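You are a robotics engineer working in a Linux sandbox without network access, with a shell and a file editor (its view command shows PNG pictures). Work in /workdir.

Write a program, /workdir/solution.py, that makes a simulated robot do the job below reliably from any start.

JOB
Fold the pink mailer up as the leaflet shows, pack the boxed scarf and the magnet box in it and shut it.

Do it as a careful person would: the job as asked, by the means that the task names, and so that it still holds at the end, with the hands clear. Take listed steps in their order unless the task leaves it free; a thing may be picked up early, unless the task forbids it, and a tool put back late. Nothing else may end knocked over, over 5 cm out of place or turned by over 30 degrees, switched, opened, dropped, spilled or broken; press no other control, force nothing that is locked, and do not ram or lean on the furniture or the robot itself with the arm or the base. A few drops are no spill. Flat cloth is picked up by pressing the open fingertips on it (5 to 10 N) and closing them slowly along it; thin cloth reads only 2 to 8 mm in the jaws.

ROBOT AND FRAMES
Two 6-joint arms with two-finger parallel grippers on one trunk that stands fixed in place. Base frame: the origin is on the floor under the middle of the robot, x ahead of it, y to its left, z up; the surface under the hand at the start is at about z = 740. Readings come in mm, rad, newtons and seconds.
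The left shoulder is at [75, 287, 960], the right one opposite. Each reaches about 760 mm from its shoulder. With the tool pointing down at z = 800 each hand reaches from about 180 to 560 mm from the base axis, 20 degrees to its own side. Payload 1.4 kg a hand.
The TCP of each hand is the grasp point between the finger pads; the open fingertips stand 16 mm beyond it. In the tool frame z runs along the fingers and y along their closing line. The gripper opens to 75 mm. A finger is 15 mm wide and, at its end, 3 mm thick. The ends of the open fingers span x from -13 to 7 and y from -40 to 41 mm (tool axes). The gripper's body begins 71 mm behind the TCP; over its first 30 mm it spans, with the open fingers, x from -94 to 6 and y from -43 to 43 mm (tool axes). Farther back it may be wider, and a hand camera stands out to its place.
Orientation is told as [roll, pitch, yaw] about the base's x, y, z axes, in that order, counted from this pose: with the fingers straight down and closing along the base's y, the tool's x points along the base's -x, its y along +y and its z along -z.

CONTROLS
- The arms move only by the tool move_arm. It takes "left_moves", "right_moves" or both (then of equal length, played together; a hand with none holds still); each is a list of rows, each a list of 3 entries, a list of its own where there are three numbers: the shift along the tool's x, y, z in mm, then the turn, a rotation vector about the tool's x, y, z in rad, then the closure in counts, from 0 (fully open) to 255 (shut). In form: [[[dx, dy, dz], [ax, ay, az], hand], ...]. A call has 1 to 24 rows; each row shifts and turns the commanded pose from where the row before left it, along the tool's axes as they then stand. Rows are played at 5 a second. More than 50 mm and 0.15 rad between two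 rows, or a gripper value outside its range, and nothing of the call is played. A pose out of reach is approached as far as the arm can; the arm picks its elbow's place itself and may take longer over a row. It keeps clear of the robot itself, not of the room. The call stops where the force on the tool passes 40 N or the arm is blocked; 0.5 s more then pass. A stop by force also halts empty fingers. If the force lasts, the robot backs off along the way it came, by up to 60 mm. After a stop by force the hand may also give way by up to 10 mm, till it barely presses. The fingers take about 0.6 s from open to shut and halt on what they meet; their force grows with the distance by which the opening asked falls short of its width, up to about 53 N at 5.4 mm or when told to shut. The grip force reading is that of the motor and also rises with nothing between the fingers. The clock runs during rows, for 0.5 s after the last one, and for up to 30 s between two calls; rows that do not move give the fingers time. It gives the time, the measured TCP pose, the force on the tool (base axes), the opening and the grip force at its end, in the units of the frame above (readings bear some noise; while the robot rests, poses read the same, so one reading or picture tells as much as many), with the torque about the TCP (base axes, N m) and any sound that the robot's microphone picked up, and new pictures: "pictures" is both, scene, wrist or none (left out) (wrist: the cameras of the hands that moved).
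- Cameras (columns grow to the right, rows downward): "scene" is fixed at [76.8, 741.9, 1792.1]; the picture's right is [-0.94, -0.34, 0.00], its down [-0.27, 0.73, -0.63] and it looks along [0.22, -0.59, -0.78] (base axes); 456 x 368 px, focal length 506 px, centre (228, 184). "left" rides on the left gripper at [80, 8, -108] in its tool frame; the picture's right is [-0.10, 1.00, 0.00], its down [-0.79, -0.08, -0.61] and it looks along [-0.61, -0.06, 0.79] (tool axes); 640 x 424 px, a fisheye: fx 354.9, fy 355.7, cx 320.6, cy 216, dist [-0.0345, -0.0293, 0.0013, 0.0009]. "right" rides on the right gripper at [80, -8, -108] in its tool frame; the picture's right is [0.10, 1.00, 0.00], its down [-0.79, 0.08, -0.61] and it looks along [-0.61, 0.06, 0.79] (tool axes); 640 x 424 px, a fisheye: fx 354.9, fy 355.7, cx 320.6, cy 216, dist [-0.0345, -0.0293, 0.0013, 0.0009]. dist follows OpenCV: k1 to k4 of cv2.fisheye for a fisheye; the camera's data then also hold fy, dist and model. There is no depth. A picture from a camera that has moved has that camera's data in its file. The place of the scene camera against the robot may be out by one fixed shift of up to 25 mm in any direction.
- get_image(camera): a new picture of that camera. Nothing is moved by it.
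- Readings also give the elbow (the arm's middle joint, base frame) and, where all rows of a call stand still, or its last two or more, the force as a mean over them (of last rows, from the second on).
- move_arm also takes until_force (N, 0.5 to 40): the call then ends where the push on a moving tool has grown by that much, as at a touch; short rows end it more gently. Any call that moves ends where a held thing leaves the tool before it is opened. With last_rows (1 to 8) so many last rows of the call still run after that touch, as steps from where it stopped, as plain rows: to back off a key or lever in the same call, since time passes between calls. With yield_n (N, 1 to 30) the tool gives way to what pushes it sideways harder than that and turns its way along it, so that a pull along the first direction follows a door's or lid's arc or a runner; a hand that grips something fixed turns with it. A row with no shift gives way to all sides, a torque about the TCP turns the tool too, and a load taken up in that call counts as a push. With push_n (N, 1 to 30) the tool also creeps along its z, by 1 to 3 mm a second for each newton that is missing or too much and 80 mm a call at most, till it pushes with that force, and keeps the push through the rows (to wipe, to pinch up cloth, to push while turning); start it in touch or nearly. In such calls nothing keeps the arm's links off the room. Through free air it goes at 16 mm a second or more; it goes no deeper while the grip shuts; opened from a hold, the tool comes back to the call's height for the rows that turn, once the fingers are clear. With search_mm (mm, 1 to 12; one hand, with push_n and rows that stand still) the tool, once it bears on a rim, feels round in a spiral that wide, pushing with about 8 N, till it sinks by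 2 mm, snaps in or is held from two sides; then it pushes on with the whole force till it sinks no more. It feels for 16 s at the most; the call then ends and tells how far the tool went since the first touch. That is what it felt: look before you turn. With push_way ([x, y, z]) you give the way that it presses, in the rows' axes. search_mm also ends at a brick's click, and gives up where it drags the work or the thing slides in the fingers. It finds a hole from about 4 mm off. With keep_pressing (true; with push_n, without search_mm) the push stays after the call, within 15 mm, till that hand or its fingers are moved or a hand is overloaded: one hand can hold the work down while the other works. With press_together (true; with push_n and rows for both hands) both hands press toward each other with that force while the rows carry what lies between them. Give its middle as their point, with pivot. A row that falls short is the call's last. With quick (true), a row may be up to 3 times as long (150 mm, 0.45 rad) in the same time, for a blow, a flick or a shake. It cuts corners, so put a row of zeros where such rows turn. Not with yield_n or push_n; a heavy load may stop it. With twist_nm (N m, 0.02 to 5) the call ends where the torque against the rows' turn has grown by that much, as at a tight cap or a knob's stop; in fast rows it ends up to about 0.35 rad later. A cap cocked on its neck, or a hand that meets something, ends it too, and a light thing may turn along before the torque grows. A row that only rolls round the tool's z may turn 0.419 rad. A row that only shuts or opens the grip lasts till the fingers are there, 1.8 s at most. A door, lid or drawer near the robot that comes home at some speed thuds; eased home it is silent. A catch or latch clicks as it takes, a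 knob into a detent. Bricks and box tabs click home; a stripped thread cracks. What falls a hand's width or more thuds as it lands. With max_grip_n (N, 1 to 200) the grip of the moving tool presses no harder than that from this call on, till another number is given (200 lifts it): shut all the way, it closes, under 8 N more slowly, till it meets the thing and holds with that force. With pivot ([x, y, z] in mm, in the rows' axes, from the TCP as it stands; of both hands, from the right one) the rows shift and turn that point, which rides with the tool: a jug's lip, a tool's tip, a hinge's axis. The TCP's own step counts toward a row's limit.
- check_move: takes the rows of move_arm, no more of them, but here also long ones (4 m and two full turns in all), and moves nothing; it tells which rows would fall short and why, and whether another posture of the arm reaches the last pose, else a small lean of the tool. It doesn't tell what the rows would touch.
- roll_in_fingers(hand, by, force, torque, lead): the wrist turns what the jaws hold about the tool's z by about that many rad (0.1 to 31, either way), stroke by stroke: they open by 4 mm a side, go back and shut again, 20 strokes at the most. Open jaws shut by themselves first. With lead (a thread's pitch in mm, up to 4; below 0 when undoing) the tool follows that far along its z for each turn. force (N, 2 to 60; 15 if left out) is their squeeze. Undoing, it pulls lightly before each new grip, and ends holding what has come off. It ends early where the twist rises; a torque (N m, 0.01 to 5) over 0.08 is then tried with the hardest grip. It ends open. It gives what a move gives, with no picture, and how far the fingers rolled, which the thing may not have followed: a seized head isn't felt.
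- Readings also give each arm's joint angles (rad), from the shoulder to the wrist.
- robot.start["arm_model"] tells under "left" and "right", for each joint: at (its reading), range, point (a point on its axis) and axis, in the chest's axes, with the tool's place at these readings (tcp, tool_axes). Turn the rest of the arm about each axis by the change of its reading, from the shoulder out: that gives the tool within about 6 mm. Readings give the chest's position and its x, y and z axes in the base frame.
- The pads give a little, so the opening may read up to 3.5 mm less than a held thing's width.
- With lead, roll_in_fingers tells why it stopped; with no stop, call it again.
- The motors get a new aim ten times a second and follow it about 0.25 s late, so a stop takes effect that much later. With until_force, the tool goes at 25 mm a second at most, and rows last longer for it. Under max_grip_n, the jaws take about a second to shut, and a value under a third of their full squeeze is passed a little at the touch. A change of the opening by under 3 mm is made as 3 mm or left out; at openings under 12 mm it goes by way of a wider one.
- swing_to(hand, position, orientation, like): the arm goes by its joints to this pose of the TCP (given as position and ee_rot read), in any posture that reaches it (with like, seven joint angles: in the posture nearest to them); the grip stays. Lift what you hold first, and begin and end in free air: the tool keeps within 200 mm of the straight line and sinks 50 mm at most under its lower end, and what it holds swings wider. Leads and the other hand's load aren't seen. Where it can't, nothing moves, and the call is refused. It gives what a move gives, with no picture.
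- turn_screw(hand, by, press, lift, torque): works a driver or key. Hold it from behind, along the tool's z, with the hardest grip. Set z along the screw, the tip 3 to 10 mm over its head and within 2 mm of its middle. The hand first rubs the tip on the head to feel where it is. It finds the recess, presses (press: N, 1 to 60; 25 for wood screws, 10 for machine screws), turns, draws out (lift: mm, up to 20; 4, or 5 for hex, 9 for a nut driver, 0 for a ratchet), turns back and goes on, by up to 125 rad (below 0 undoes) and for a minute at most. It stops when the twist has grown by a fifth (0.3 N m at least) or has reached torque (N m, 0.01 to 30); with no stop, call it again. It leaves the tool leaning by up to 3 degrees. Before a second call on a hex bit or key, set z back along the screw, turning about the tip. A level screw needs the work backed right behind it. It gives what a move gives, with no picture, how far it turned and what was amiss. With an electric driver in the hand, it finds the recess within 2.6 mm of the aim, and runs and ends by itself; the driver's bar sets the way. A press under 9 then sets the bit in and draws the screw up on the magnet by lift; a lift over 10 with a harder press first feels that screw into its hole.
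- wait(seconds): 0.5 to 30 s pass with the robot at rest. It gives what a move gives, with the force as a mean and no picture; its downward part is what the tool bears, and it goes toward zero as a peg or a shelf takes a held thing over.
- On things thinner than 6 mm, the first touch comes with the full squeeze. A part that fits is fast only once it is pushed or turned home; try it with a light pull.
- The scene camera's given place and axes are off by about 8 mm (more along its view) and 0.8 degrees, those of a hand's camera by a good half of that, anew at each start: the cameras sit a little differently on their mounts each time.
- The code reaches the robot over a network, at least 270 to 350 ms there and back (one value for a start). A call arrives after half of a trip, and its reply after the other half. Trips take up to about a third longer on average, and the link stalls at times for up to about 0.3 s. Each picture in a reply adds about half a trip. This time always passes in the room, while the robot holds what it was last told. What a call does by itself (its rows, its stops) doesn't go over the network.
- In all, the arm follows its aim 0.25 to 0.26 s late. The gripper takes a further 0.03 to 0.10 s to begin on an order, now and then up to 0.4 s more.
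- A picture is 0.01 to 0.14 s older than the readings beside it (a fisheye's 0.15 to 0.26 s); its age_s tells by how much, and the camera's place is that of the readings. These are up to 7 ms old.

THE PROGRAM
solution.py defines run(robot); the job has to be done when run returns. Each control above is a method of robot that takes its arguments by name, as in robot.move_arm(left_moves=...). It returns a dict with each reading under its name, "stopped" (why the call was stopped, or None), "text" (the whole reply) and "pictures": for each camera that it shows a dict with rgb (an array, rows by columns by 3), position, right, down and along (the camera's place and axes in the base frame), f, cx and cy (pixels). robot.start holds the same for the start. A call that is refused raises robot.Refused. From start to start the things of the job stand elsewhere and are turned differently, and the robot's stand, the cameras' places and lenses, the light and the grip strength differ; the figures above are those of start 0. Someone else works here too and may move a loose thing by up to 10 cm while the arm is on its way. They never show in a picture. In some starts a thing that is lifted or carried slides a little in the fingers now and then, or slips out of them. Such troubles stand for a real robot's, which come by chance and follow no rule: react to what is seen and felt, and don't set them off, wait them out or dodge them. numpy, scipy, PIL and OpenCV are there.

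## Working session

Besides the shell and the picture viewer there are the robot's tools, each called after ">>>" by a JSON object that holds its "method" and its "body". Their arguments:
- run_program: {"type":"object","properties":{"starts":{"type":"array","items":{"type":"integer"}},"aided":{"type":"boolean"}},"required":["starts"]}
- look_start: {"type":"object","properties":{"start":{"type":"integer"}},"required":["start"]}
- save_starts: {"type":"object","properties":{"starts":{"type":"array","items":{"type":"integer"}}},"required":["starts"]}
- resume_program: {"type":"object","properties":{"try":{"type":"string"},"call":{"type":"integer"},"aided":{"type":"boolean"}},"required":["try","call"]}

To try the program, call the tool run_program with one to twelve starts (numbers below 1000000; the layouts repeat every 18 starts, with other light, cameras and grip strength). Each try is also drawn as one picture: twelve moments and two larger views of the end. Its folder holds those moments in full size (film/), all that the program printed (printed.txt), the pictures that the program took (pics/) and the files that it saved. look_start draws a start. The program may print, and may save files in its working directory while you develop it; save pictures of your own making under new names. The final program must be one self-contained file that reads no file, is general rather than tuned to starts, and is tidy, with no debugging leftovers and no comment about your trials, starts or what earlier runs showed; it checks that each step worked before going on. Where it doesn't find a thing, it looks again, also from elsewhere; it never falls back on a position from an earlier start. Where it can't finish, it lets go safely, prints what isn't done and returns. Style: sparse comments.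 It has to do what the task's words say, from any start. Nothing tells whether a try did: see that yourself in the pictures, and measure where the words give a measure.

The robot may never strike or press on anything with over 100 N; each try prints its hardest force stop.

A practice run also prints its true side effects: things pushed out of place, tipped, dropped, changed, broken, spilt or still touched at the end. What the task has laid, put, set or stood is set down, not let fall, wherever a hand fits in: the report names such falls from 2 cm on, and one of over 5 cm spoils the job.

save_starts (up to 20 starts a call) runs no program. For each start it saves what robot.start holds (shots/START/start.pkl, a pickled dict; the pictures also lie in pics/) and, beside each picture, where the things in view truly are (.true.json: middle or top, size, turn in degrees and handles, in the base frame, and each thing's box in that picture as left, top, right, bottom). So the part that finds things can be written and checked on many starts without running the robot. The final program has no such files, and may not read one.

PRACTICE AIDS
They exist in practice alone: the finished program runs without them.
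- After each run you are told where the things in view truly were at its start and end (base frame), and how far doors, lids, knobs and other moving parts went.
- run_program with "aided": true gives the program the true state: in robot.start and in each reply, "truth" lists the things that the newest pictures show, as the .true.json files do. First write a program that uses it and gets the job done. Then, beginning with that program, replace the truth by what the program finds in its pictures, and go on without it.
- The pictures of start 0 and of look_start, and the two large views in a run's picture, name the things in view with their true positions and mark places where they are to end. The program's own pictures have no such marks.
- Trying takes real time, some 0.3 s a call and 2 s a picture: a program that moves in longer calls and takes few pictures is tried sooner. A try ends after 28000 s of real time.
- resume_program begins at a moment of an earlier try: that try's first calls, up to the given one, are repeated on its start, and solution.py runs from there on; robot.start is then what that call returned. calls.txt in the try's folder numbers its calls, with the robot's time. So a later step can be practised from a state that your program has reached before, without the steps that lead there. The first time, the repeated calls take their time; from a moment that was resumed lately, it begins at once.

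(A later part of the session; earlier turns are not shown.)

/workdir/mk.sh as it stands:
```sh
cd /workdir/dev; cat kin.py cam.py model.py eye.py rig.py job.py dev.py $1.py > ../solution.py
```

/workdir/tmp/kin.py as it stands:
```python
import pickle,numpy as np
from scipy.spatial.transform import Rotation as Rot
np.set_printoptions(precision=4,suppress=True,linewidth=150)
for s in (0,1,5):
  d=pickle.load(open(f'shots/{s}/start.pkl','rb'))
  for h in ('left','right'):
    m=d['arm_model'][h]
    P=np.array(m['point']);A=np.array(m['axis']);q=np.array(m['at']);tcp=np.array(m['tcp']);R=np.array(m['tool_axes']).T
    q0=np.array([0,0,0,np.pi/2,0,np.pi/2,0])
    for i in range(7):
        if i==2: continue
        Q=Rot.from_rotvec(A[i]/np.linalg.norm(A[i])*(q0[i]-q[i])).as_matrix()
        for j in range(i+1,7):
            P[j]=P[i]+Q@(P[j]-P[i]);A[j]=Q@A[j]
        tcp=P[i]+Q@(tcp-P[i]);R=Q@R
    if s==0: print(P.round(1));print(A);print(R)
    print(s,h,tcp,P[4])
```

```bash
cd /workdir && cat dev/kin.py dev/cam.py dev/model.py dev/eye.py
```

```text
import math
import re
import numpy as np
import cv2
from scipy.optimize import least_squares
from scipy.spatial.transform import Rotation as Rot

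R0 = np.diag([-1.0, 1.0, -1.0])
SIDE = {'left': 1, 'right': -1}
LIMITS = np.array([[-2.583, 3.019], [-1.536, 2.059], [0.035, 3.054],
                   [-1.536, 1.536], [0.035, 3.107], [-2.059, 2.059]])
FORE, FORE_UP = math.hypot(245, 60), math.atan2(60, 245)


def vec(*a):
    return np.array(a, float)


def unit(v):
    return np.asarray(v, float) / np.linalg.norm(v)


def rm(v):
    return cv2.Rodrigues(np.asarray(v, float))[0]


def rv(R):
    return Rot.from_matrix(R).as_rotvec()


def rx(deg):
    return rm([math.radians(deg), 0, 0])


def ry(deg):
    return rm([0, math.radians(deg), 0])


def rz(deg):
    return rm([0, 0, math.radians(deg)])


def frame(R=np.eye(3), p=(0, 0, 0)):
    T = np.eye(4)
    T[:3, :3], T[:3, 3] = R, p
    return T


def inv(T):
    return frame(T[:3, :3].T, -T[:3, :3].T @ T[:3, 3])


def apply(T, pts):
    return np.asarray(pts, float) @ T[:3, :3].T + T[:3, 3]


def links(hand, q):
    """Shoulder, elbow, wrist and wrist-centre points and the tool's pose at these joint angles."""
    s = SIDE[hand]
    R = rm([0, 0, -s * q[0]])
    shoulder = vec(60, 300 * s, 960) + R @ [20, 0, 0]
    R = R @ rm([0, q[1], 0])
    elbow = shoulder + R @ [0, 0, 264]
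    R = R @ rm([0, q[2] - math.pi / 2, 0])
    wrist = elbow + R @ [245, 0, 60]
    R = R @ rm([0, q[3], 0])
    centre = wrist + R @ [74, 0, 0]
    R = R @ rm([0, 0, s * (q[4] - math.pi / 2)]) @ rm([-s * q[5], 0, 0]) @ ry(90)
    return shoulder, elbow, wrist, centre, frame(R, centre + R @ [44, 0, 166.3])


def joints(hand, T):
    """Joint angles for a tool pose and their least distance from a limit (below 0: out of reach)."""
    s = SIDE[hand]
    R = T[:3, :3]
    w = T[:3, 3] - R @ [44, 0, 166.3] - [60, 300 * s, 960]
    az = math.atan2(w[1], w[0])
    L = rm([0, 0, -az]) @ R
    z = L[:, 2]
    pitch = math.atan2(-z[2], z[0])
    yaw = math.asin(np.clip(z[1], -1, 1))
    x = (rm([0, pitch, 0]) @ rm([0, 0, yaw])).T @ L[:, 0]
    roll = math.atan2(x[1], -x[2])
    r = math.hypot(w[0], w[1]) - 20 - 74 * math.cos(pitch)
    h = w[2] + 74 * math.sin(pitch)
    d = math.hypot(r, h)
    c = (d * d - 264 ** 2 - FORE ** 2) / (2 * 264 * FORE)
    bend = math.acos(np.clip(c, -1, 1))
    q1 = math.atan2(r, h) - math.atan2(FORE * math.sin(bend), 264 + FORE * math.cos(bend))
    q2 = bend + FORE_UP
    q = vec(-s * az, q1, q2, pitch - q1 - q2 + math.pi / 2, math.pi / 2 + s * yaw, -s * roll)
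    slack = min((q - LIMITS[:, 0]).min(), (LIMITS[:, 1] - q).min(), (508 - d) / 100)
    return q, slack


class View:
    """A picture with its lens and its place as the robot reads it."""

    def __init__(self, pic):
        self.rgb = np.asarray(pic['rgb'])
        self.f = vec(pic['f'], pic.get('fy', pic['f']))
        self.c = vec(pic['cx'], pic['cy'])
        self.dist = pic.get('dist') if pic.get('model') == 'fisheye' else None
        u, _, vt = np.linalg.svd(np.c_[pic['right'], pic['down'], pic['along']])
        self.pose = frame(u @ vt, pic['position'])

    def bend(self, t):
        k, u = self.dist, t * t
        return t * (1 + u * (k[0] + u * (k[1] + u * (k[2] + u * k[3]))))

    def project(self, p):
        if self.dist is None:
            return p[..., :2] / np.maximum(p[..., 2:], 1) * self.f + self.c
        r = np.hypot(p[..., 0], p[..., 1]) + 1e-9
        t = np.minimum(np.arctan2(r, p[..., 2]), 1.45)
        return p[..., :2] * (self.bend(t) / r)[..., None] * self.f + self.c

    def rays(self, px):
        m = (np.asarray(px, float) - self.c) / self.f
        if self.dist is None:
            d = np.concatenate([m, np.ones_like(m[..., :1])], -1)
            return d / np.linalg.norm(d, axis=-1, keepdims=True)
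        r = np.hypot(m[..., 0], m[..., 1]) + 1e-9
        grid = np.linspace(0, 1.45, 600)
        t = np.interp(r, self.bend(grid), grid)
        return np.concatenate([m * (np.sin(t) / r)[..., None], np.cos(t)[..., None]], -1)


# The mailer's die line in its own frame: origin under the middle of the floor panel, x toward the lid.
CARD = 2.7
TABLE = 740.0
WALL_X, WALL_Y, WALL_H, TOP_W, INNER_H = 54.0, 88.0, 61.3, 7.0, 58.4
EAR_Y, WING_Y, LID_L, TUCK_L = 85.3, 77.5, 104.4, 54.3


def die_line():
    """name: (parent, point on the crease, crease axis, outline); a third number 1 starts a cut edge."""
    notch = [(-114.3 + 10.5 * math.sin(a), -10.5 * math.cos(a), 1) for a in np.linspace(0, math.pi, 7)]
    corner = [(259, 71.6, 1), (266.5, 67.3, 1), (272, 61, 1), (274, 55, 1)]
    panels = {
        'floor': (None, (0, 0), (1, 0), [(-54, -88, 0), (54, -88, 0), (54, 88, 0), (-54, 88, 0)]),
        'front': ('floor', (-54, 0), (0, 1),
                  [(-54, -85.3, 0), (-54, 85.3, 0), (-114.3, 85.3, 1)] + notch[::-1] + [(-114.3, -85.3, 0)]),
        'back': ('floor', (54, 0), (0, -1), [(54, -85.3, 0), (115.3, -85.3, 0), (115.3, 85.3, 0), (54, 85.3, 0)]),
        'lid': ('back', (115.3, 0), (0, -1), [(115.3, -77.5, 0), (219.7, -77.5, 0), (219.7, 77.5, 0), (115.3, 77.5, 0)]),
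        'tuck': ('lid', (219.7, 0), (0, -1),
                 [(219.7, -72.3, 1)] + [(x, -y, c) for x, y, c in corner] + corner[::-1] + [(219.7, 72.3, 0)])}
    half = {
        'fear': ('front', 85.3, [(-57, 85.3, 1), (-57, 130.5, 1), (-61, 134.5, 1), (-96.5, 134.5, 1), (-110.8, 110, 1),
                                 (-112.5, 85.3, 0)]),
        'bear': ('back', 85.3, [(57, 85.3, 1), (57, 130.5, 1), (61, 134.5, 1), (97.2, 134.5, 1), (111.3, 110, 1),
                                (112.8, 85.3, 0)]),
        'outer': ('floor', 88, [(-55.3, 88, 1), (-55.3, 149.3, 0), (55.3, 149.3, 1), (55.3, 88, 0)]),
        'top': ('outer', 149.3, [(-51.4, 149.3, 1), (-51.1, 156.3, 0), (51.1, 156.3, 1), (51.4, 149.3, 0)]),
        'inner': ('top', 156.3, [(-51.1, 156.3, 1), (-48.3, 214.7, 1), (-39, 214.7, 0), (-17, 214.7, 1), (17, 214.7, 0),
                                 (39, 214.7, 1), (48.3, 214.7, 1), (51.1, 156.3, 0)]),
        'wing': ('lid', 77.5, [(117.3, 77.5, 0), (119.7, 88.3, 1), (125.2, 98.6, 1), (136, 110.5, 1), (149.4, 121, 1),
                               (161.8, 128.7, 1), (194.5, 128.7, 1), (212.6, 77.5, 0)])}
    for s in (1, -1):
        for name, (parent, y, outline) in half.items():
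            panels[part(name, s)] = (part(parent, s) if parent in half else parent, (0, s * y), (s, 0),
                                     [(a, s * b, c) for a, b, c in outline])
    return panels


def part(name, s):
    return name + ('L' if s > 0 else 'R')


PANELS = die_line()
CREASES = [n for n in PANELS if n != 'floor']


def fold(angles):
    """Each panel's move from the flat blank to these crease angles (degrees)."""
    out = {'floor': np.eye(4)}
    for name in CREASES:
        parent, at, axis, _ = PANELS[name]
        R, p = rm(vec(*axis, 0) * math.radians(angles.get(name, 0))), vec(*at, CARD / 2)
        out[name] = out[parent] @ frame(R, p - R @ p)
    return out


NAMES = list(PANELS)
SLOTS = [vec((17.6 * a, 79.3 * b, 1), (38.9 * a, 79.3 * b, 1), (38.9 * a, 83.5 * b, 1), (17.6 * a, 83.5 * b, 1))
         for a in (1, -1) for b in (1, -1)]


def rim_samples(pitch=4.5):
    """Rows of panel, x, y, outward normal, and the panel across a crease (-1 at a cut edge, -2 at a slot)."""
    rows = []
    loops = [(name, vec(*PANELS[name][3]), 1) for name in NAMES] + [('floor', slot, -1) for slot in SLOTS]
    for name, loop, sense in loops:
        ends = np.roll(loop, -1, 0)
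        turn = sense * np.sign((loop[:, 0] * ends[:, 1] - loop[:, 1] * ends[:, 0]).sum())
        near = [n for n in NAMES if name == PANELS[n][0] or n == PANELS[name][0]]
        for a, b in zip(loop, ends):
            d = b[:2] - a[:2]
            out, count = unit([d[1], -d[0]]) * turn, max(1, round(np.linalg.norm(d) / pitch))
            for k in range(count):
                p = a[:2] + d * (k + .5) / count
                across = [NAMES.index(n) for n in near if not a[2] and
                          cv2.pointPolygonTest(np.float32(PANELS[n][3])[:, :2].copy(), tuple(p + out), False) > 0]
                rows.append([NAMES.index(name), *p, *out, across[0] if across else -1 if sense > 0 else -2])
    return np.array(rows)


def half_planes():
    out = np.tile(vec(0, 0, -1), (len(NAMES), 12, 1))
    for k, name in enumerate(NAMES):
        hull = cv2.convexHull(np.float32(PANELS[name][3])[:, :2].copy())[:, 0].astype(float)
        for i, (a, b) in enumerate(zip(hull, np.roll(hull, -1, 0))):
            n = unit([b[1] - a[1], a[0] - b[0]])
            out[k, i] = *n, -n @ a
    return out


def lineage(name):
    return [] if name == 'floor' else [name] + lineage(PANELS[name][0])


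RIM, BOUNDS = rim_samples(), half_planes()
OWNER, ACROSS = RIM[:, 0].astype(int), RIM[:, 5].astype(int)
MOVES = np.array([[c in lineage(n) for c in CREASES] for n in NAMES])


def crossings(eye, points, F):
    """For each panel, how far beyond each point (mm) the sight line meets it; nan where it misses."""
    e = np.einsum('kji,kj->ki', F[:, :3, :3], eye - F[:, :3, 3]) - [0, 0, CARD / 2]
    far = np.linalg.norm(points - eye, axis=1)
    d = ((points - eye) / far[:, None]) @ F[:, :3, :3]
    t = -e[:, None, 2] / (d[..., 2] + 1e-9)
    at = e[:, None, :2] + d[..., :2] * t[..., None]
    inside = (at @ BOUNDS[:, :, :2].transpose(0, 2, 1) + BOUNDS[:, None, :, 2]).max(-1) < 0
    return np.where(inside & (t > 0), t - far, np.nan)


def strip(img, at, normal, steps):
    P = (at[:, None] + normal[:, None] * steps[:, None]).astype('float32')
    return cv2.remap(img, P[..., 0], P[..., 1], cv2.INTER_LINEAR)


class Sight:
    """Fits the camera's place and the crease angles to the mailer's edges in one picture."""

    def __init__(self, view):
        self.view = view
        rgb = cv2.GaussianBlur(view.rgb.astype('float32'), (0, 0), .7)
        dark = cv2.morphologyEx((view.rgb.max(-1) < 80).astype('uint8'), cv2.MORPH_OPEN, np.ones((7, 7)))
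        dark = cv2.dilate(dark, np.ones((7, 7)))
        dark[:3], dark[-3:], dark[:, :3], dark[:, -3:] = 1, 1, 1, 1
        self.layers = np.dstack([rgb[..., 0] - rgb[..., 1], rgb[..., 1], 1 - dark]).astype('float32')

    def outline(self, camera, angles):
        """The rim samples that should show as edges, their places and what lies behind them."""
        F = np.array(list(fold(dict(zip(CREASES, angles))).values()))
        eye, R = camera[:3, 3], F[OWNER, :3, :3]
        height = np.einsum('ki,ki->k', F[:, :3, 2], eye - F[:, :3, 3]) - CARD / 2
        local = np.c_[RIM[:, 1:3], CARD * (height[OWNER] > 0)]
        P = np.einsum('nij,nj->ni', R, local) + F[OWNER, :3, 3]
        out = np.einsum('nij,nj->ni', R[:, :, :2], RIM[:, 3:5])
        along = np.cross(out, R[:, :, 2])
        ray = P - eye
        far = np.linalg.norm(ray, axis=1)
        side = np.cross(along, ray)
        side *= (np.sign((side * out).sum(1)) / np.linalg.norm(side, axis=1))[:, None]
        keep = (ACROSS < 0) | (height[OWNER] * height[ACROSS] < 0)
        keep &= (abs(height[OWNER]) > .1 * far) & (ray @ camera[:3, 2] > .3 * far)
        i = np.flatnonzero(keep)
        inner = crossings(eye, P[i] - .8 * out[i], F)
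        inner[OWNER[i], np.arange(len(i))] = np.nan
        i = i[~(inner < 1).any(0)]
        beyond = crossings(eye, P[i] + 2.5 * side[i], F)
        clear = ~(beyond < -3).any(0)
        bare = np.isnan(beyond).all(0) | (ACROSS[i] == -2)
        faced = (ACROSS[i] == -1) & ((ray[i] * out[i]).sum(1) < -.35 * far[i])
        i, bare, faced = i[clear], bare[clear], faced[clear]
        return i, local[i], along[i], side[i], bare | faced

    def place(self, camera, angles, i, local):
        F = np.array(list(fold(dict(zip(CREASES, angles))).values()))
        P = np.einsum('nij,nj->ni', F[OWNER[i], :3, :3], local) + F[OWNER[i], :3, 3]
        return F, P, self.view.project(apply(inv(camera), P))

    def match(self, camera, angles, reach):
        i, local, along, side, pink = self.outline(camera, angles)
        _, P, at = self.place(camera, angles, i, local)
        t, s = (self.view.project(apply(inv(camera), P + d)) - at for d in (along, side))
        n = np.c_[-t[:, 1], t[:, 0]] / (np.linalg.norm(t, axis=1)[:, None] + 1e-9)
        n *= np.sign((n * s).sum(1))[:, None]
        steps = np.arange(-reach - 1, reach + 1.01, .5)
        g = strip(self.layers, at, n, steps)
        drop = g[:, :-4] - g[:, 4:]
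        edge = np.where(pink[:, None], drop[..., 0] / 14, np.hypot(drop[..., 0], drop[..., 1]) / 9)
        edge *= (g[:, 2:-2, 2] > .9) & (g[:, :-4, 0] > 12)
        k = np.clip((np.sqrt(np.maximum(edge, 0)) * (1 - .4 * (steps[2:-2] / reach) ** 2)).argmax(1), 1, edge.shape[1] - 2)
        lo, mid, hi = (edge[np.arange(len(i)), k + d] for d in (-1, 0, 1))
        off = steps[2:-2][k] + .5 * np.clip((hi - lo) / (2 * (2 * mid - hi - lo) + 1e-6), -.5, .5)
        shown = g[:, len(steps) // 2, 2] > .9
        return i, local, n, at + n * off[:, None], off, (mid > 1) * np.where(pink, 1, .5), shown * np.where(pink, 1, .5)

    def fit(self, camera, angles, loose, spread, reaches):
        """loose: how far the fingertip may be out (mm); spread: the same for each angle (degrees)."""
        first, guess = camera, angles
        sigma = np.r_[[loose * .004] * 3, [loose] * 3, spread]
        for reach in reaches:
            i, local, n, found, _, weight, _ = self.match(camera, angles, reach)
            for _ in range(3):
                F, P, at = self.place(camera, angles, i, local)
                r = ((at - found) * n).sum(1)
                grad = np.stack([((self.view.project(apply(inv(camera), P + d)) - at) * n).sum(1)
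                                 for d in np.eye(3) * .1], 1) * 10
                axes = np.array([F[k + 1, :3, :3] @ [*PANELS[c][2], 0] for k, c in enumerate(CREASES)])
                hinges = np.array([apply(F[k + 1], [*PANELS[c][1], CARD / 2]) for k, c in enumerate(CREASES)])
                bend = np.cross(P, grad) @ axes.T - grad @ np.cross(axes, hinges).T
                J = np.c_[-np.cross(P - camera[:3, 3], grad), -grad, np.radians(bend) * MOVES[OWNER[i]]]
                w = weight / (1 + (r / (reach / 5)) ** 2) / (reach / 2) ** 2
                error = np.r_[rv(camera[:3, :3] @ first[:3, :3].T), camera[:3, 3] - first[:3, 3], angles - guess]
                H = J.T @ (J * w[:, None]) + np.diag(sigma ** -2)
                x = np.linalg.solve(H, -J.T @ (r * w) - error / sigma ** 2)
                camera, angles = frame(rm(x[:3]) @ camera[:3, :3], camera[:3, 3] + x[3:6]), angles + x[6:]
        i, _, _, _, off, weight, shown = self.match(camera, angles, 3)
        hits = weight * (abs(off) < 1.3)
        return dict(camera=camera, angles=angles, doubt=np.sqrt(np.diag(np.linalg.inv(H)))[6:],
                    hits=np.bincount(OWNER[i], hits, len(NAMES)), shown=np.bincount(OWNER[i], shown, len(NAMES)))


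def nominal_lens(s):
    along = unit([-.6088, -.0596 * s, .7911])
    right = unit([-.0975 * s, .9952, 0])
    right = unit(right - along * (right @ along))
    return frame(np.c_[right, np.cross(along, right), along], [80, 7.8 * s + 1, -107.5])


def finger_outline(opening):
    corners = vec((9.1, 21.6, -58), (9.1, 21.4, -52), (9.1, 6, -15.2), (9.1, 1.44, 10.75), (9.1, -.9, 10.75),
                  (-2.9, -.9, 10.75), (-32.8, .15, -25))
    rows = []
    for s in (1, -1):
        V = (corners + [0, opening / 2, 0]) * [1, s, 1]
        for a, b, n in zip(V, V[1:], (3, 14, 10, 1, 4, 14) if opening > 30 else (3, 14, 10, 1)):
            rows += [np.r_[a + (b - a) * (k + 1) / (n + 1), unit(b - a) * s] for k in range(n)]
    return np.array(rows)


def find_lens(s, shots):
    """The camera's place on the gripper, from the fingers' outline in (picture, opening) pairs."""
    base = nominal_lens(s)

    def lens(x):
        return frame(rm(x[:3] * .002) @ base[:3, :3], base[:3, 3] + x[3:])

    def shown(view, rows, x):
        at = view.project(apply(inv(lens(x)), rows[:, :3]))
        t = view.project(apply(inv(lens(x)), rows[:, :3] + rows[:, 3:])) - at
        n = np.c_[-t[:, 1], t[:, 0]] / np.linalg.norm(t, axis=1)[:, None]
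        return at + n * .55, n

    def misfit(x, matches):
        return np.concatenate([((shown(view, rows, x)[0] - found) * n).sum(1) * good
                               for view, rows, found, n, good in matches] + [x * .25])

    x = np.zeros(6)
    for reach in (26, 14, 8, 5, 3):
        matches, steps = [], np.arange(-reach, reach + .01, .25)
        for view, opening in shots:
            rows = finger_outline(opening)
            at, n = shown(view, rows, x)
            g = strip(cv2.GaussianBlur(view.rgb.astype('float32'), (0, 0), .7), at, n, steps)
            rise = g[:, 6:] - g[:, :-6]
            edge = np.linalg.norm(rise, axis=-1) * (rise.sum(-1) > 0)
            matches.append((view, rows, at + n * steps[3:-3][edge.argmax(1)][:, None], n, edge.max(1) > 20))
        x = least_squares(misfit, x, loss='soft_l1', f_scale=reach / 8, args=(matches,)).x
    return lens(x)


def gripper_mask(view, lens, opening):
    """1 where the hand's own fingers and body fill its camera's picture."""
    finger = vec((9.5, -1, 13), (9.5, 2, 13), (-4, -1, 13), (-4, 2, 13), (9.5, -1, -20), (9.5, 7, -20), (-38, -1, -20),
                 (-38, 7, -20), (9.5, -1, -58), (9.5, 22, -52), (-97, -1, -50), (-97, 22, -50))
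    body = vec(*[(x, y, z) for x in (-95, 8) for y in (-47, 47) for z in (-62, -85)])
    mask = np.zeros(view.rgb.shape[:2], 'uint8')
    for V in [body] + [(half + [0, opening / 2, 0]) * [1, s, 1] for s in (1, -1) for half in (finger[:8], finger[4:])]:
        at = view.project(apply(inv(lens), (V[:, None] + V).reshape(-1, 3) / 2))
        cv2.fillConvexPoly(mask, cv2.convexHull(at.round().astype('int32')), 1)
    return cv2.dilate(mask, np.ones((5, 5)))


def is_pink(rgb):
    r, g, b = np.moveaxis(np.asarray(rgb, 'float32'), -1, 0)
    return (r - g > np.minimum(.12 * g + 3, 11 + (255 - r) / 2)) & (r > 70) & (b > .86 * g) & (r > b)


def spot(view, camera, hidden, size, around, reach):
    """The place of a box's top face within reach of a point at its height, and how well its four edges show."""
    layers = np.dstack([cv2.GaussianBlur(view.rgb.astype('float32'), (0, 0), .8), 1 - hidden]).astype('float32')
    to_camera, pitch = inv(camera), 2.0

    def sample(P):
        at = view.project(apply(to_camera, P)).astype('float32')
        return cv2.remap(layers, at[..., 0], at[..., 1], cv2.INTER_LINEAR)

    def step(inside, outside):
        rise = ((inside - outside)[..., :3] / (inside[..., :3] + 30)).max(-1)
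        known = np.minimum(inside[..., 3], outside[..., 3]) > .9
        return np.float32(known * (np.clip(rise / .08, 0, 1) - is_pink(inside[..., :3]) - .5))

    half = [round(s / 2 / pitch) for s in size[:2]]
    n = int(reach / pitch) + half[0]
    grid, best = np.mgrid[-n:n + 1, -n:n + 1, :1][..., 0].transpose(1, 2, 0) * pitch, (-9,)
    for yaw in range(0, 180, 6):
        P = grid @ rz(yaw).T + around
        plan, sides = sample(P), []
        for axis in (0, 1):
            window = (2 * half[1] - 2, 1) if axis == 0 else (1, 2 * half[0] - 2)
            for s in (1, -1):
                edge = step(np.roll(plan, 2 * s, axis), np.roll(plan, -2 * s, axis))
                sides.append(np.roll(cv2.blur(edge, window), -s * half[axis], axis))
        score = cv2.blur(np.mean(sides, 0) + np.min(sides, 0), (3, 3)) - 9 * (np.linalg.norm(grid, axis=-1) > reach)
        k = np.unravel_index(score.argmax(), score.shape)
        best = max(best, (score[k], yaw, *P[k]))
    t = np.linspace(-.9, .9, 14)
    rim = np.array([np.r_[a * size[0] / 2, b * size[1] / 2, 0, normal] for s in (1, -1) for u in t
                    for a, b, normal in ((s, u, (s, 0, 0)), (u, s, (0, s, 0)))])

    def place(x):
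        return frame(rz(x[0]), x[1:])

    def profile(x, steps):
        return sample(apply(place(x), rim[:, None, :3] + rim[:, None, 3:] * steps[:, None]))

    def misfit(x, found, weight):
        d = (found - camera[:3, 3]) @ place(x)[:3, :3]
        eye = apply(inv(place(x)), camera[:3, 3])
        off = ((eye - d * eye[2] / d[:, 2:] - rim[:, :3]) * rim[:, 3:]).sum(1)
        return np.r_[off * weight, (x[3] - around[2]) / 4]

    x = vec(*best[1:])
    for width in (7, 4, 3):
        steps = np.arange(-width - 1, width + 1.1, .5)
        g = profile(x, steps)
        rise = ((g[:, :-4] - g[:, 4:])[..., :3] / (g[:, :-4, :3] + 30)).max(-1)
        rise *= np.minimum(g[:, :-4, 3], g[:, 4:, 3]) > .9
        found = apply(place(x), rim[:, :3] + rim[:, 3:] * steps[2:-2][rise.argmax(1), None])
        x = least_squares(misfit, x, loss='cauchy', f_scale=width / 4, args=(found, rise.max(1) > .03)).x
    sides = step(*profile(x, vec(-2.5, 2.5)).transpose(1, 0, 2)).reshape(2, -1, 2).mean(1)
    return place(x), sides.mean() + sides.min()


def silhouette(angles):
    """Points round each panel of the mailer at these crease angles."""
    F = fold(angles)
    loops = [np.array(PANELS[n][3])[:, :2] for n in NAMES]
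    loops = [np.c_[np.stack([a, (a + np.roll(a, -1, 0)) / 2], 1).reshape(-1, 2), np.full(2 * len(a), CARD / 2)] for a in loops]
    return np.vstack([apply(F[n], a) for n, a in zip(NAMES, loops)]), np.cumsum([len(a) for a in loops])[:-1]


class Shade:
    """Compares the mailer's silhouette with the pink in a picture, taken from this place in the mailer's frame."""

    def __init__(self, view, camera, hidden=0):
        self.view, self.camera, self.shrink = view, camera, 2 if view.dist is None else 4
        pink, dark = is_pink(view.rgb), view.rgb.max(-1) < 75
        vote = np.float32((1 - hidden) * np.where(pink, 1, np.where(dark, 0, -1)))
        self.vote = cv2.resize(vote, None, fx=1 / self.shrink, fy=1 / self.shrink, interpolation=cv2.INTER_AREA)
        self.total = float(self.vote.clip(0).sum()) + 200

    def share(self, move, shape):
        at = (self.view.project(apply(inv(self.camera) @ move, shape[0])) + .5) / self.shrink - .5
        mask = np.zeros(self.vote.shape, 'uint8')
        for loop in np.split((at.clip(-999, 999) * 8).astype('int32'), shape[1]):
            cv2.fillPoly(mask, [loop], 1, shift=3)
        return float(self.vote[mask > 0].sum()) / self.total


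def seek(shades, angles, reach, turns):
    """The move of the mailer on the table that suits these pictures best, and the share of their pink it explains."""
    shape = silhouette(angles)

    def move(x):
        return frame(rz(x[2]), [x[0], x[1], 0])

    def score(x):
        return np.mean([shade.share(move(x), shape) for shade in shades])

    def climb(x):
        for size in (12, 12, 12, 6, 6, 6, 3, 3, 3, 1.5, 1.5):
            x = max(x + size * np.r_[np.zeros((1, 3)), np.diag([1, 1, .4]), -np.diag([1, 1, .4])], key=score)
        return x

    shifts = np.linspace(-reach, reach, 1 + 2 * round(reach / 30))
    coarse = sorted((vec(x, y, turn) for x in shifts for y in shifts for turn in turns), key=score)
    x = max(map(climb, coarse[-4:]), key=score)
    return move(x), score(x)
```

```bash
cd /workdir && sh mk.sh x9 && cat dev/var.py dev/flt.sh tmp/cl.sh tmp/lg.sh dev/off.py dev/rep.py && (SHOW='===|hits|!' timeout 560 python dev/var.py x9 - s_shut abcd | sh dev/flt.sh | tail -90)
```

```text
# python dev/var.py script from until tags [override ...]: replica runs, two at a time; the last override's states are kept with SAVE=1
import sys,io,contextlib,os,re
os.environ['OMP_NUM_THREADS']=os.environ['OPENBLAS_NUM_THREADS']='1'
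exec(open('/workdir/dev/rep.py').read()); use(sys.argv[1])
CASES=dict(a=dict(at=(381,-130),mu=(.8,.45),mp=1.3,seed=0),b=dict(at=(481,20),mu=(.8,.45),mp=1.3,seed=1),c=dict(at=(331,-80),mu=(1.1,.45),mp=1.0,seed=2),d=dict(at=(381,70),mu=(.9,.35),mp=1.15,seed=3),
  e=dict(at=(431,-30),mu=(1.,.55),mp=1.4,seed=4),f=dict(at=(431,20),mu=(.8,.4),mp=1.1,seed=5),g=dict(at=(481,-80),mu=(1.,.45),mp=1.2,seed=6),h=dict(at=(431,-130),mu=(.9,.5),mp=1.2,seed=7))
frm,until,tags=sys.argv[2:5]; overs=sys.argv[5:] or ['']
def one(t):
    tag,over=t; buf=io.StringIO()
    with contextlib.redirect_stdout(buf):
        exec(over,globals()); np.set_printoptions(precision=1, suppress=True, linewidth=170)
        j=fresh(**CASES[tag]) if frm=='-' else resumed(pickle.load(open(f'/workdir/tmp/st_{tag}_{frm}.pkl','rb')))
        if 'PRE' in globals(): PRE(j)
        try: body(j,until)
        except Trouble as e: print('=== TROUBLE',e,[f.name for f in traceback.extract_tb(e.__traceback__)][3:],brief(j.robot.truth)); print('   hits',' '.join(f'{k}={v[0]:.0f}@{v[1]}' for k, v in j.robot.r.hits.items()))
        except Exception: print('=== '+traceback.format_exc(limit=-3))
    if over==overs[-1]:
        if os.environ.get('SAVE','1')=='1':
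            for z in j.states: pickle.dump(z,open(f'/workdir/tmp/st_{tag}_{z["done"]}.pkl','wb'))
        pickle.dump((j.robot.r.dump(),j.robot.r.film),open(f'/workdir/tmp/film_{tag}.pkl','wb'))
    open(f'/workdir/tmp/{tag}.txt','w').write(buf.getvalue())
    keep=os.environ.get('SHOW','===|hits|!')
    return '\n'.join(tag+' '+l[:int(os.environ.get('W',230))] for l in buf.getvalue().split('\n') if re.search(keep,l) and l.strip()!='hits')
import multiprocessing as mp
with mp.get_context('fork').Pool(2,maxtasksperchild=1) as P:
    jobs=[(t,o) for o in overs for t in tags]
    for (t,o),r in zip(jobs,P.imap(one,jobs,1)):
        if t==tags[0] and o: print('##',o[:150])
        print(r,flush=True)
sed 's/wing[LR]-[0-9]*//; s/[fb]ear[LR][7-9][0-9] //g; s/[lr]_f0:floor=[0-9@]* //g; s/[lr]_f0:\(table\|[fb]ear.\|inner.\|outer.\)=[0-9@]* *//g; s/[^ ]*=[0-4]@[0-9]* *//g; s/ tilt 0//; s/outer\(.\)90 top.90 inner.90/LATCH\1/g' | grep -v -e '! [0-9]* heard' -e 'ears1 call' -e survey -e 'hits *$' -e 's_front'
sed 's/wing[LR]-*[0-9]* //g; s/[fb]ear[LR][7-9][0-9] //g; s/ tilt 0//; s/\.0\b//g' | cut -c1-${1:-170}
d=$(ls -d runs/0* | tail -1); grep -E "$1" $d/out.txt | sed 's/front[0-9]* //; s/back[0-9]* //' | sh tmp/cl.sh 200
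# offline: load the program's parts without the replica
for _f in ('kin','cam','model','eye','rig','job','dev'): exec(compile(open(f'/workdir/dev/{_f}.py').read(),_f,'exec'))
def shots(run): return pickle.load(open(f'/workdir/runs/{run}/shots.pkl','rb'))
def grid(ims,cols,out='/workdir/tmp/a.png'):
    ims=list(ims)
    while len(ims)%cols and len(ims)>cols: ims.append(ims[0]*0)
    cv2.imwrite(out,np.vstack([np.hstack(ims[i:i+cols]) for i in range(0,len(ims),cols)]))
def label(im,t): im=np.ascontiguousarray(im); cv2.putText(im,str(t),(4,16),0,.55,(0,255,255),2); return im
# exec this to run the program's parts in the replica
exec(open('/workdir/dev/sim.py').read())
_N=NAMES
for _f in ('eye','rig','job','dev'): exec(compile(open(f'/workdir/dev/{_f}.py').read(),_f,'exec'))
def use(f): exec(compile(open(f'/workdir/dev/{f}.py').read(),f,'exec'),globals())
def fresh(**kw):
    s=Sim(**kw); return Dev(s)
def resumed(z):
    j=Dev(Sim.load(z['sim'])); j.restore(z); return j
def preset(j,rest=None,**a):
    s=j.robot.r
    for n,v in a.items():
        k=CREASES.index(n); s.d.qpos[s.ca[k]]=math.radians(v); s.z['rest'][k]=u=v if rest is None else rest; s.z['mx'][k]=10+.8*abs(u)
    s.wait(.5)
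a    hits l_f0:wingL=20@1609 r_f0:wingR=26@1611
a === s_crease call 312 t 507 front85 back88 LATCHL wingL99 LATCHR wingR100
a    hits r_f0:wingR=9@1695 l_f0:wingL=10@1695 l_f0:lid=5@1691 r_f0:lid=5@1690 r_f1:lid=8@1695 l_f1:lid=5@1695
a === s_tuck call 328 t 533 front85 back85 tuck51 LATCHL wingL98 LATCHR wingR99
a    hits r_f0:topR=26@1799 l_f0:tuck=25@1784
a === s_in call 350 t 570 front81 back88 lid40 tuck65 LATCHL wingL98 LATCHR wingR100
a    hits r_f0:topR=26@1820 l_f0:tuck=7@1860 GAP fing1_2-rail=27@1875 l_f0:lid=12@1892 r_f0:wingR=13@1917
a === s_shut call 360 t 586 front81 back90 lid41 tuck64 LATCHL wingL97 LATCHR wingR99
a    hits l_f0:lid=5@1938 l_f1:lid=5@1962 l_f1:wingL=5@1962 l_f0:front=6@1962
b === s_back call 63 t 91 back76 lid3 bearL-27 bearR-13 
b    hits r_f2:wingR=15@221
b === s_square call 81 t 113 back76 lid3 bearL-24 bearR-12 
b    hits r_f0:front=11@423 GAP fing1_2-fing1_2=29@438 
b === s_fover call 131 t 193 front88 back78 lid2 fearL-31 bearL-22 fearR-7 bearR-12 
b === s_ears2 call 188 t 303 front82 back85 lid3 
b    hits l_w2:wingL=5@928 
b === s_nudge call 195 t 317 front91 back85 lid3 
b === s_side1 call 216 t 352 front89 back85 lid3 outerL88 topL90 innerL90 
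b    hits l_f1:innerL=6@1199 GAP fing-1_2-fing1_2=29@1180 GAP rail-fing1_2=21@1183 l_rail:topL=27@1207 l_f2:innerL=8@1206
b === s_side2 call 240 t 392 front88 back85 lid3 outerL89 topL90 innerL90 outerR89 topR90 innerR90 
b    hits l_rail:topL=26@1325 l_f2:innerL=9@1318 GAP rail-fing1_2=26@1209 GAP rail-fing-1_2=29@1212 GAP w2-rail=33@1214 
b === s_seat call 251 t 411 front88 back83 lid-19 LATCHL LATCHR 
b    hits l_rail:topL=26@1354 l_f2:innerL=5@1355 r_rail:topR=17@1353 GAP w2-w2=31@1356 
b === s_pack call 302 t 482 front87 back83 lid-19 LATCHL LATCHR 
b    hits l_f0:boxed scarf=27@1464 r_f0:magnet box=14@1565
b === s_centre call 317 t 500 front87 back83 lid-19 LATCHL LATCHR 
b === s_wings call 330 t 519 front87 back84 lid5 LATCHL wingL44 LATCHR wingR46
b    hits l_f0:wingL=26@1700 r_f0:wingR=23@1700
b === s_crease call 346 t 543 front87 back83 lid6 LATCHL wingL99 LATCHR wingR99
b    hits l_f0:wingL=6@1779 r_f0:wingR=6@1784 r_f1:lid=5@1789 
b === s_tuck call 363 t 570 front87 back83 lid3 tuck51 LATCHL wingL99 LATCHR wingR98
b    hits r_f0:topR=25@1896 l_f0:tuck=23@1879
b === s_in call 385 t 606 front81 back91 lid84 tuck92 LATCHL wingL98 LATCHR wingR99
b    hits r_f0:topR=25@1912 l_f0:tuck=8@1956 GAP fing1_2-rail=28@1985 l_f0:lid=12@1990 r_f0:wingR=9@1990
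b === s_shut call 395 t 620 front81 back91 lid92 tuck87 LATCHL wingL98 LATCHR wingR99
b    hits l_f0:lid=13@2047
c === s_back call 45 t 69 back78 bearL-13  bearR-31
c    hits l_f2:wingL=24@192
c === s_square call 47 t 73 back78 bearL-13  bearR-31
c    hits GAP fing-1_2-fing-1_2=27@313 
c === s_fover call 94 t 149 front88 back79 fearL-5 bearL-13  fearR-16 bearR-24
c    hits r_rail:fearR=25@476
c === s_ears2 call 151 t 258 front85 back81  bearR92
c === s_nudge call 158 t 273 front84 back91  bearR92
c === s_side1 call 179 t 308 front85 back91  outerR89 topR90 innerR90
c    hits r_f1:innerR=7@1069 GAP fing-1_2-fing1_2=26@1051 GAP fing-1_2-rail=18@1054 r_rail:topR=33@1077 r_f2:outerR=14@1069 
c === s_side2 call 204 t 349 front85 back90 outerL89 topL90 innerL90  outerR89 topR90 innerR90
c    hits r_rail:topR=33@1077 r_f2:innerR=7@1182 GAP fing-1_2-rail=23@1078 GAP w2-w2=23@1082 GAP fing1_2-rail=26@1084 GAP fing-1_2-w2=3
c === s_seat call 215 t 368 front85 back83 lid-15 LATCHL  LATCHR
c    hits l_rail:topL=23@1223 r_rail:topR=26@1226 GAP w2-w2=32@1273 
c === s_pack call 266 t 437 front85 back83 lid-15 LATCHL  LATCHR
c    hits l_f0:boxed scarf=14@1322 r_f0:magnet box=17@1432
c === s_centre call 282 t 456 front85 back83 lid-15 LATCHL  LATCHR
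c === s_wings call 295 t 476 front85 back87 lid4 LATCHL wingL45 LATCHR wingR46
c    hits l_f0:wingL=22@1566 r_f0:wingR=20@1580
c === s_crease call 311 t 499 front85 back84 lid5 LATCHL wingL99 LATCHR wingR99
c    hits l_f0:wingL=7@1646 
c === s_tuck call 327 t 525 front85 back83 lid4 tuck51 LATCHL wingL99 LATCHR wingR99
c    hits r_f0:topR=26@1757 l_f0:tuck=19@1742
c === s_in call 349 t 562 front81 back91 lid84 tuck92 LATCHL wingL98 LATCHR wingR99
c    hits r_f0:topR=26@1797 l_f0:tuck=6@1819 GAP fing1_2-rail=27@1836 l_f0:lid=12@1853 r_f0:wingR=7@1853
c === s_shut call 359 t 575 front81 back91 lid92 tuck87 LATCHL wingL98 LATCHR wingR99
c    hits l_f0:lid=13@1911
d === s_back call 45 t 68 front2 back77 bearL-30 bearR-12 
d    hits r_f2:wingR=17@153
d === s_square call 47 t 72 front2 back77 bearL-30 bearR-12 
d    hits GAP fing1_2-fing1_2=29@311 r_f1:fearR=8@360 
d === s_fover call 95 t 149 front88 back79 fearL-32 bearL-24 fearR-7 bearR-13 
d === s_ears2 call 153 t 260 front81 back83 
d === s_nudge call 160 t 274 front92 back83 
d    hits l_f0:front=5@925
d === s_side1 call 181 t 309 front91 back84 outerL89 topL90 innerL90 
d    hits l_f1:innerL=14@1067 GAP fing-1_2-fing1_2=26@1049 GAP rail-fing1_2=17@1053 l_rail:topL=31@1075 
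d === s_side2 call 206 t 350 front90 back86 outerL89 topL90 innerL90 outerR89 topR90 innerR90 
d    hits l_rail:topL=27@1075 l_f2:innerL=6@1180 GAP rail-fing1_2=24@1076 GAP rail-fing-1_2=25@1080 GAP w2-fing1_2=35@1084 
d === s_seat call 217 t 368 front90 back83 lid-16 LATCHL LATCHR 
d    hits l_rail:topL=19@1227 r_rail:topR=23@1225 GAP w2-w2=27@1275 
d === s_pack call 265 t 434 front89 back83 lid-16 LATCHL LATCHR 
d    hits l_f0:boxed scarf=16@1318 r_f0:magnet box=12@1459
d === s_centre call 281 t 453 front89 back83 lid-16 LATCHL LATCHR 
d === s_wings call 294 t 473 front88 back89 lid2 LATCHL wingL43 LATCHR wingR47
d    hits l_f0:wingL=16@1555 r_f0:wingR=18@1555
d === s_crease call 310 t 496 front88 back86 lid3 LATCHL wingL99 LATCHR wingR100
d    hits l_f0:wingL=5@1634 r_f0:wingR=5@1634 l_f0:lid=5@1640 r_f1:lid=5@1644 
d === s_tuck call 327 t 523 front88 back84 lid3 tuck50 LATCHL wingL98 LATCHR wingR99
d    hits r_f0:topR=25@1751 l_f0:tuck=18@1733
d === s_in call 349 t 560 front81 back91 lid91 tuck87 LATCHL wingL98 LATCHR wingR98
d    hits r_f0:topR=25@1772 l_f0:tuck=6@1809 GAP fing1_2-rail=26@1844 l_f0:lid=13@1843 
d === s_shut call 359 t 573 front81 back91 lid92 tuck87 LATCHL wingL98 LATCHR wingR98
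d    hits l_f0:lid=13@1898
```

```bash
cd /workdir && sh mk.sh x9 && tail -3 solution.py
```

```text
        f(j); j.mark(f.__name__)
        if f.__name__ == until: break
def run(robot): harness(robot, body)
```

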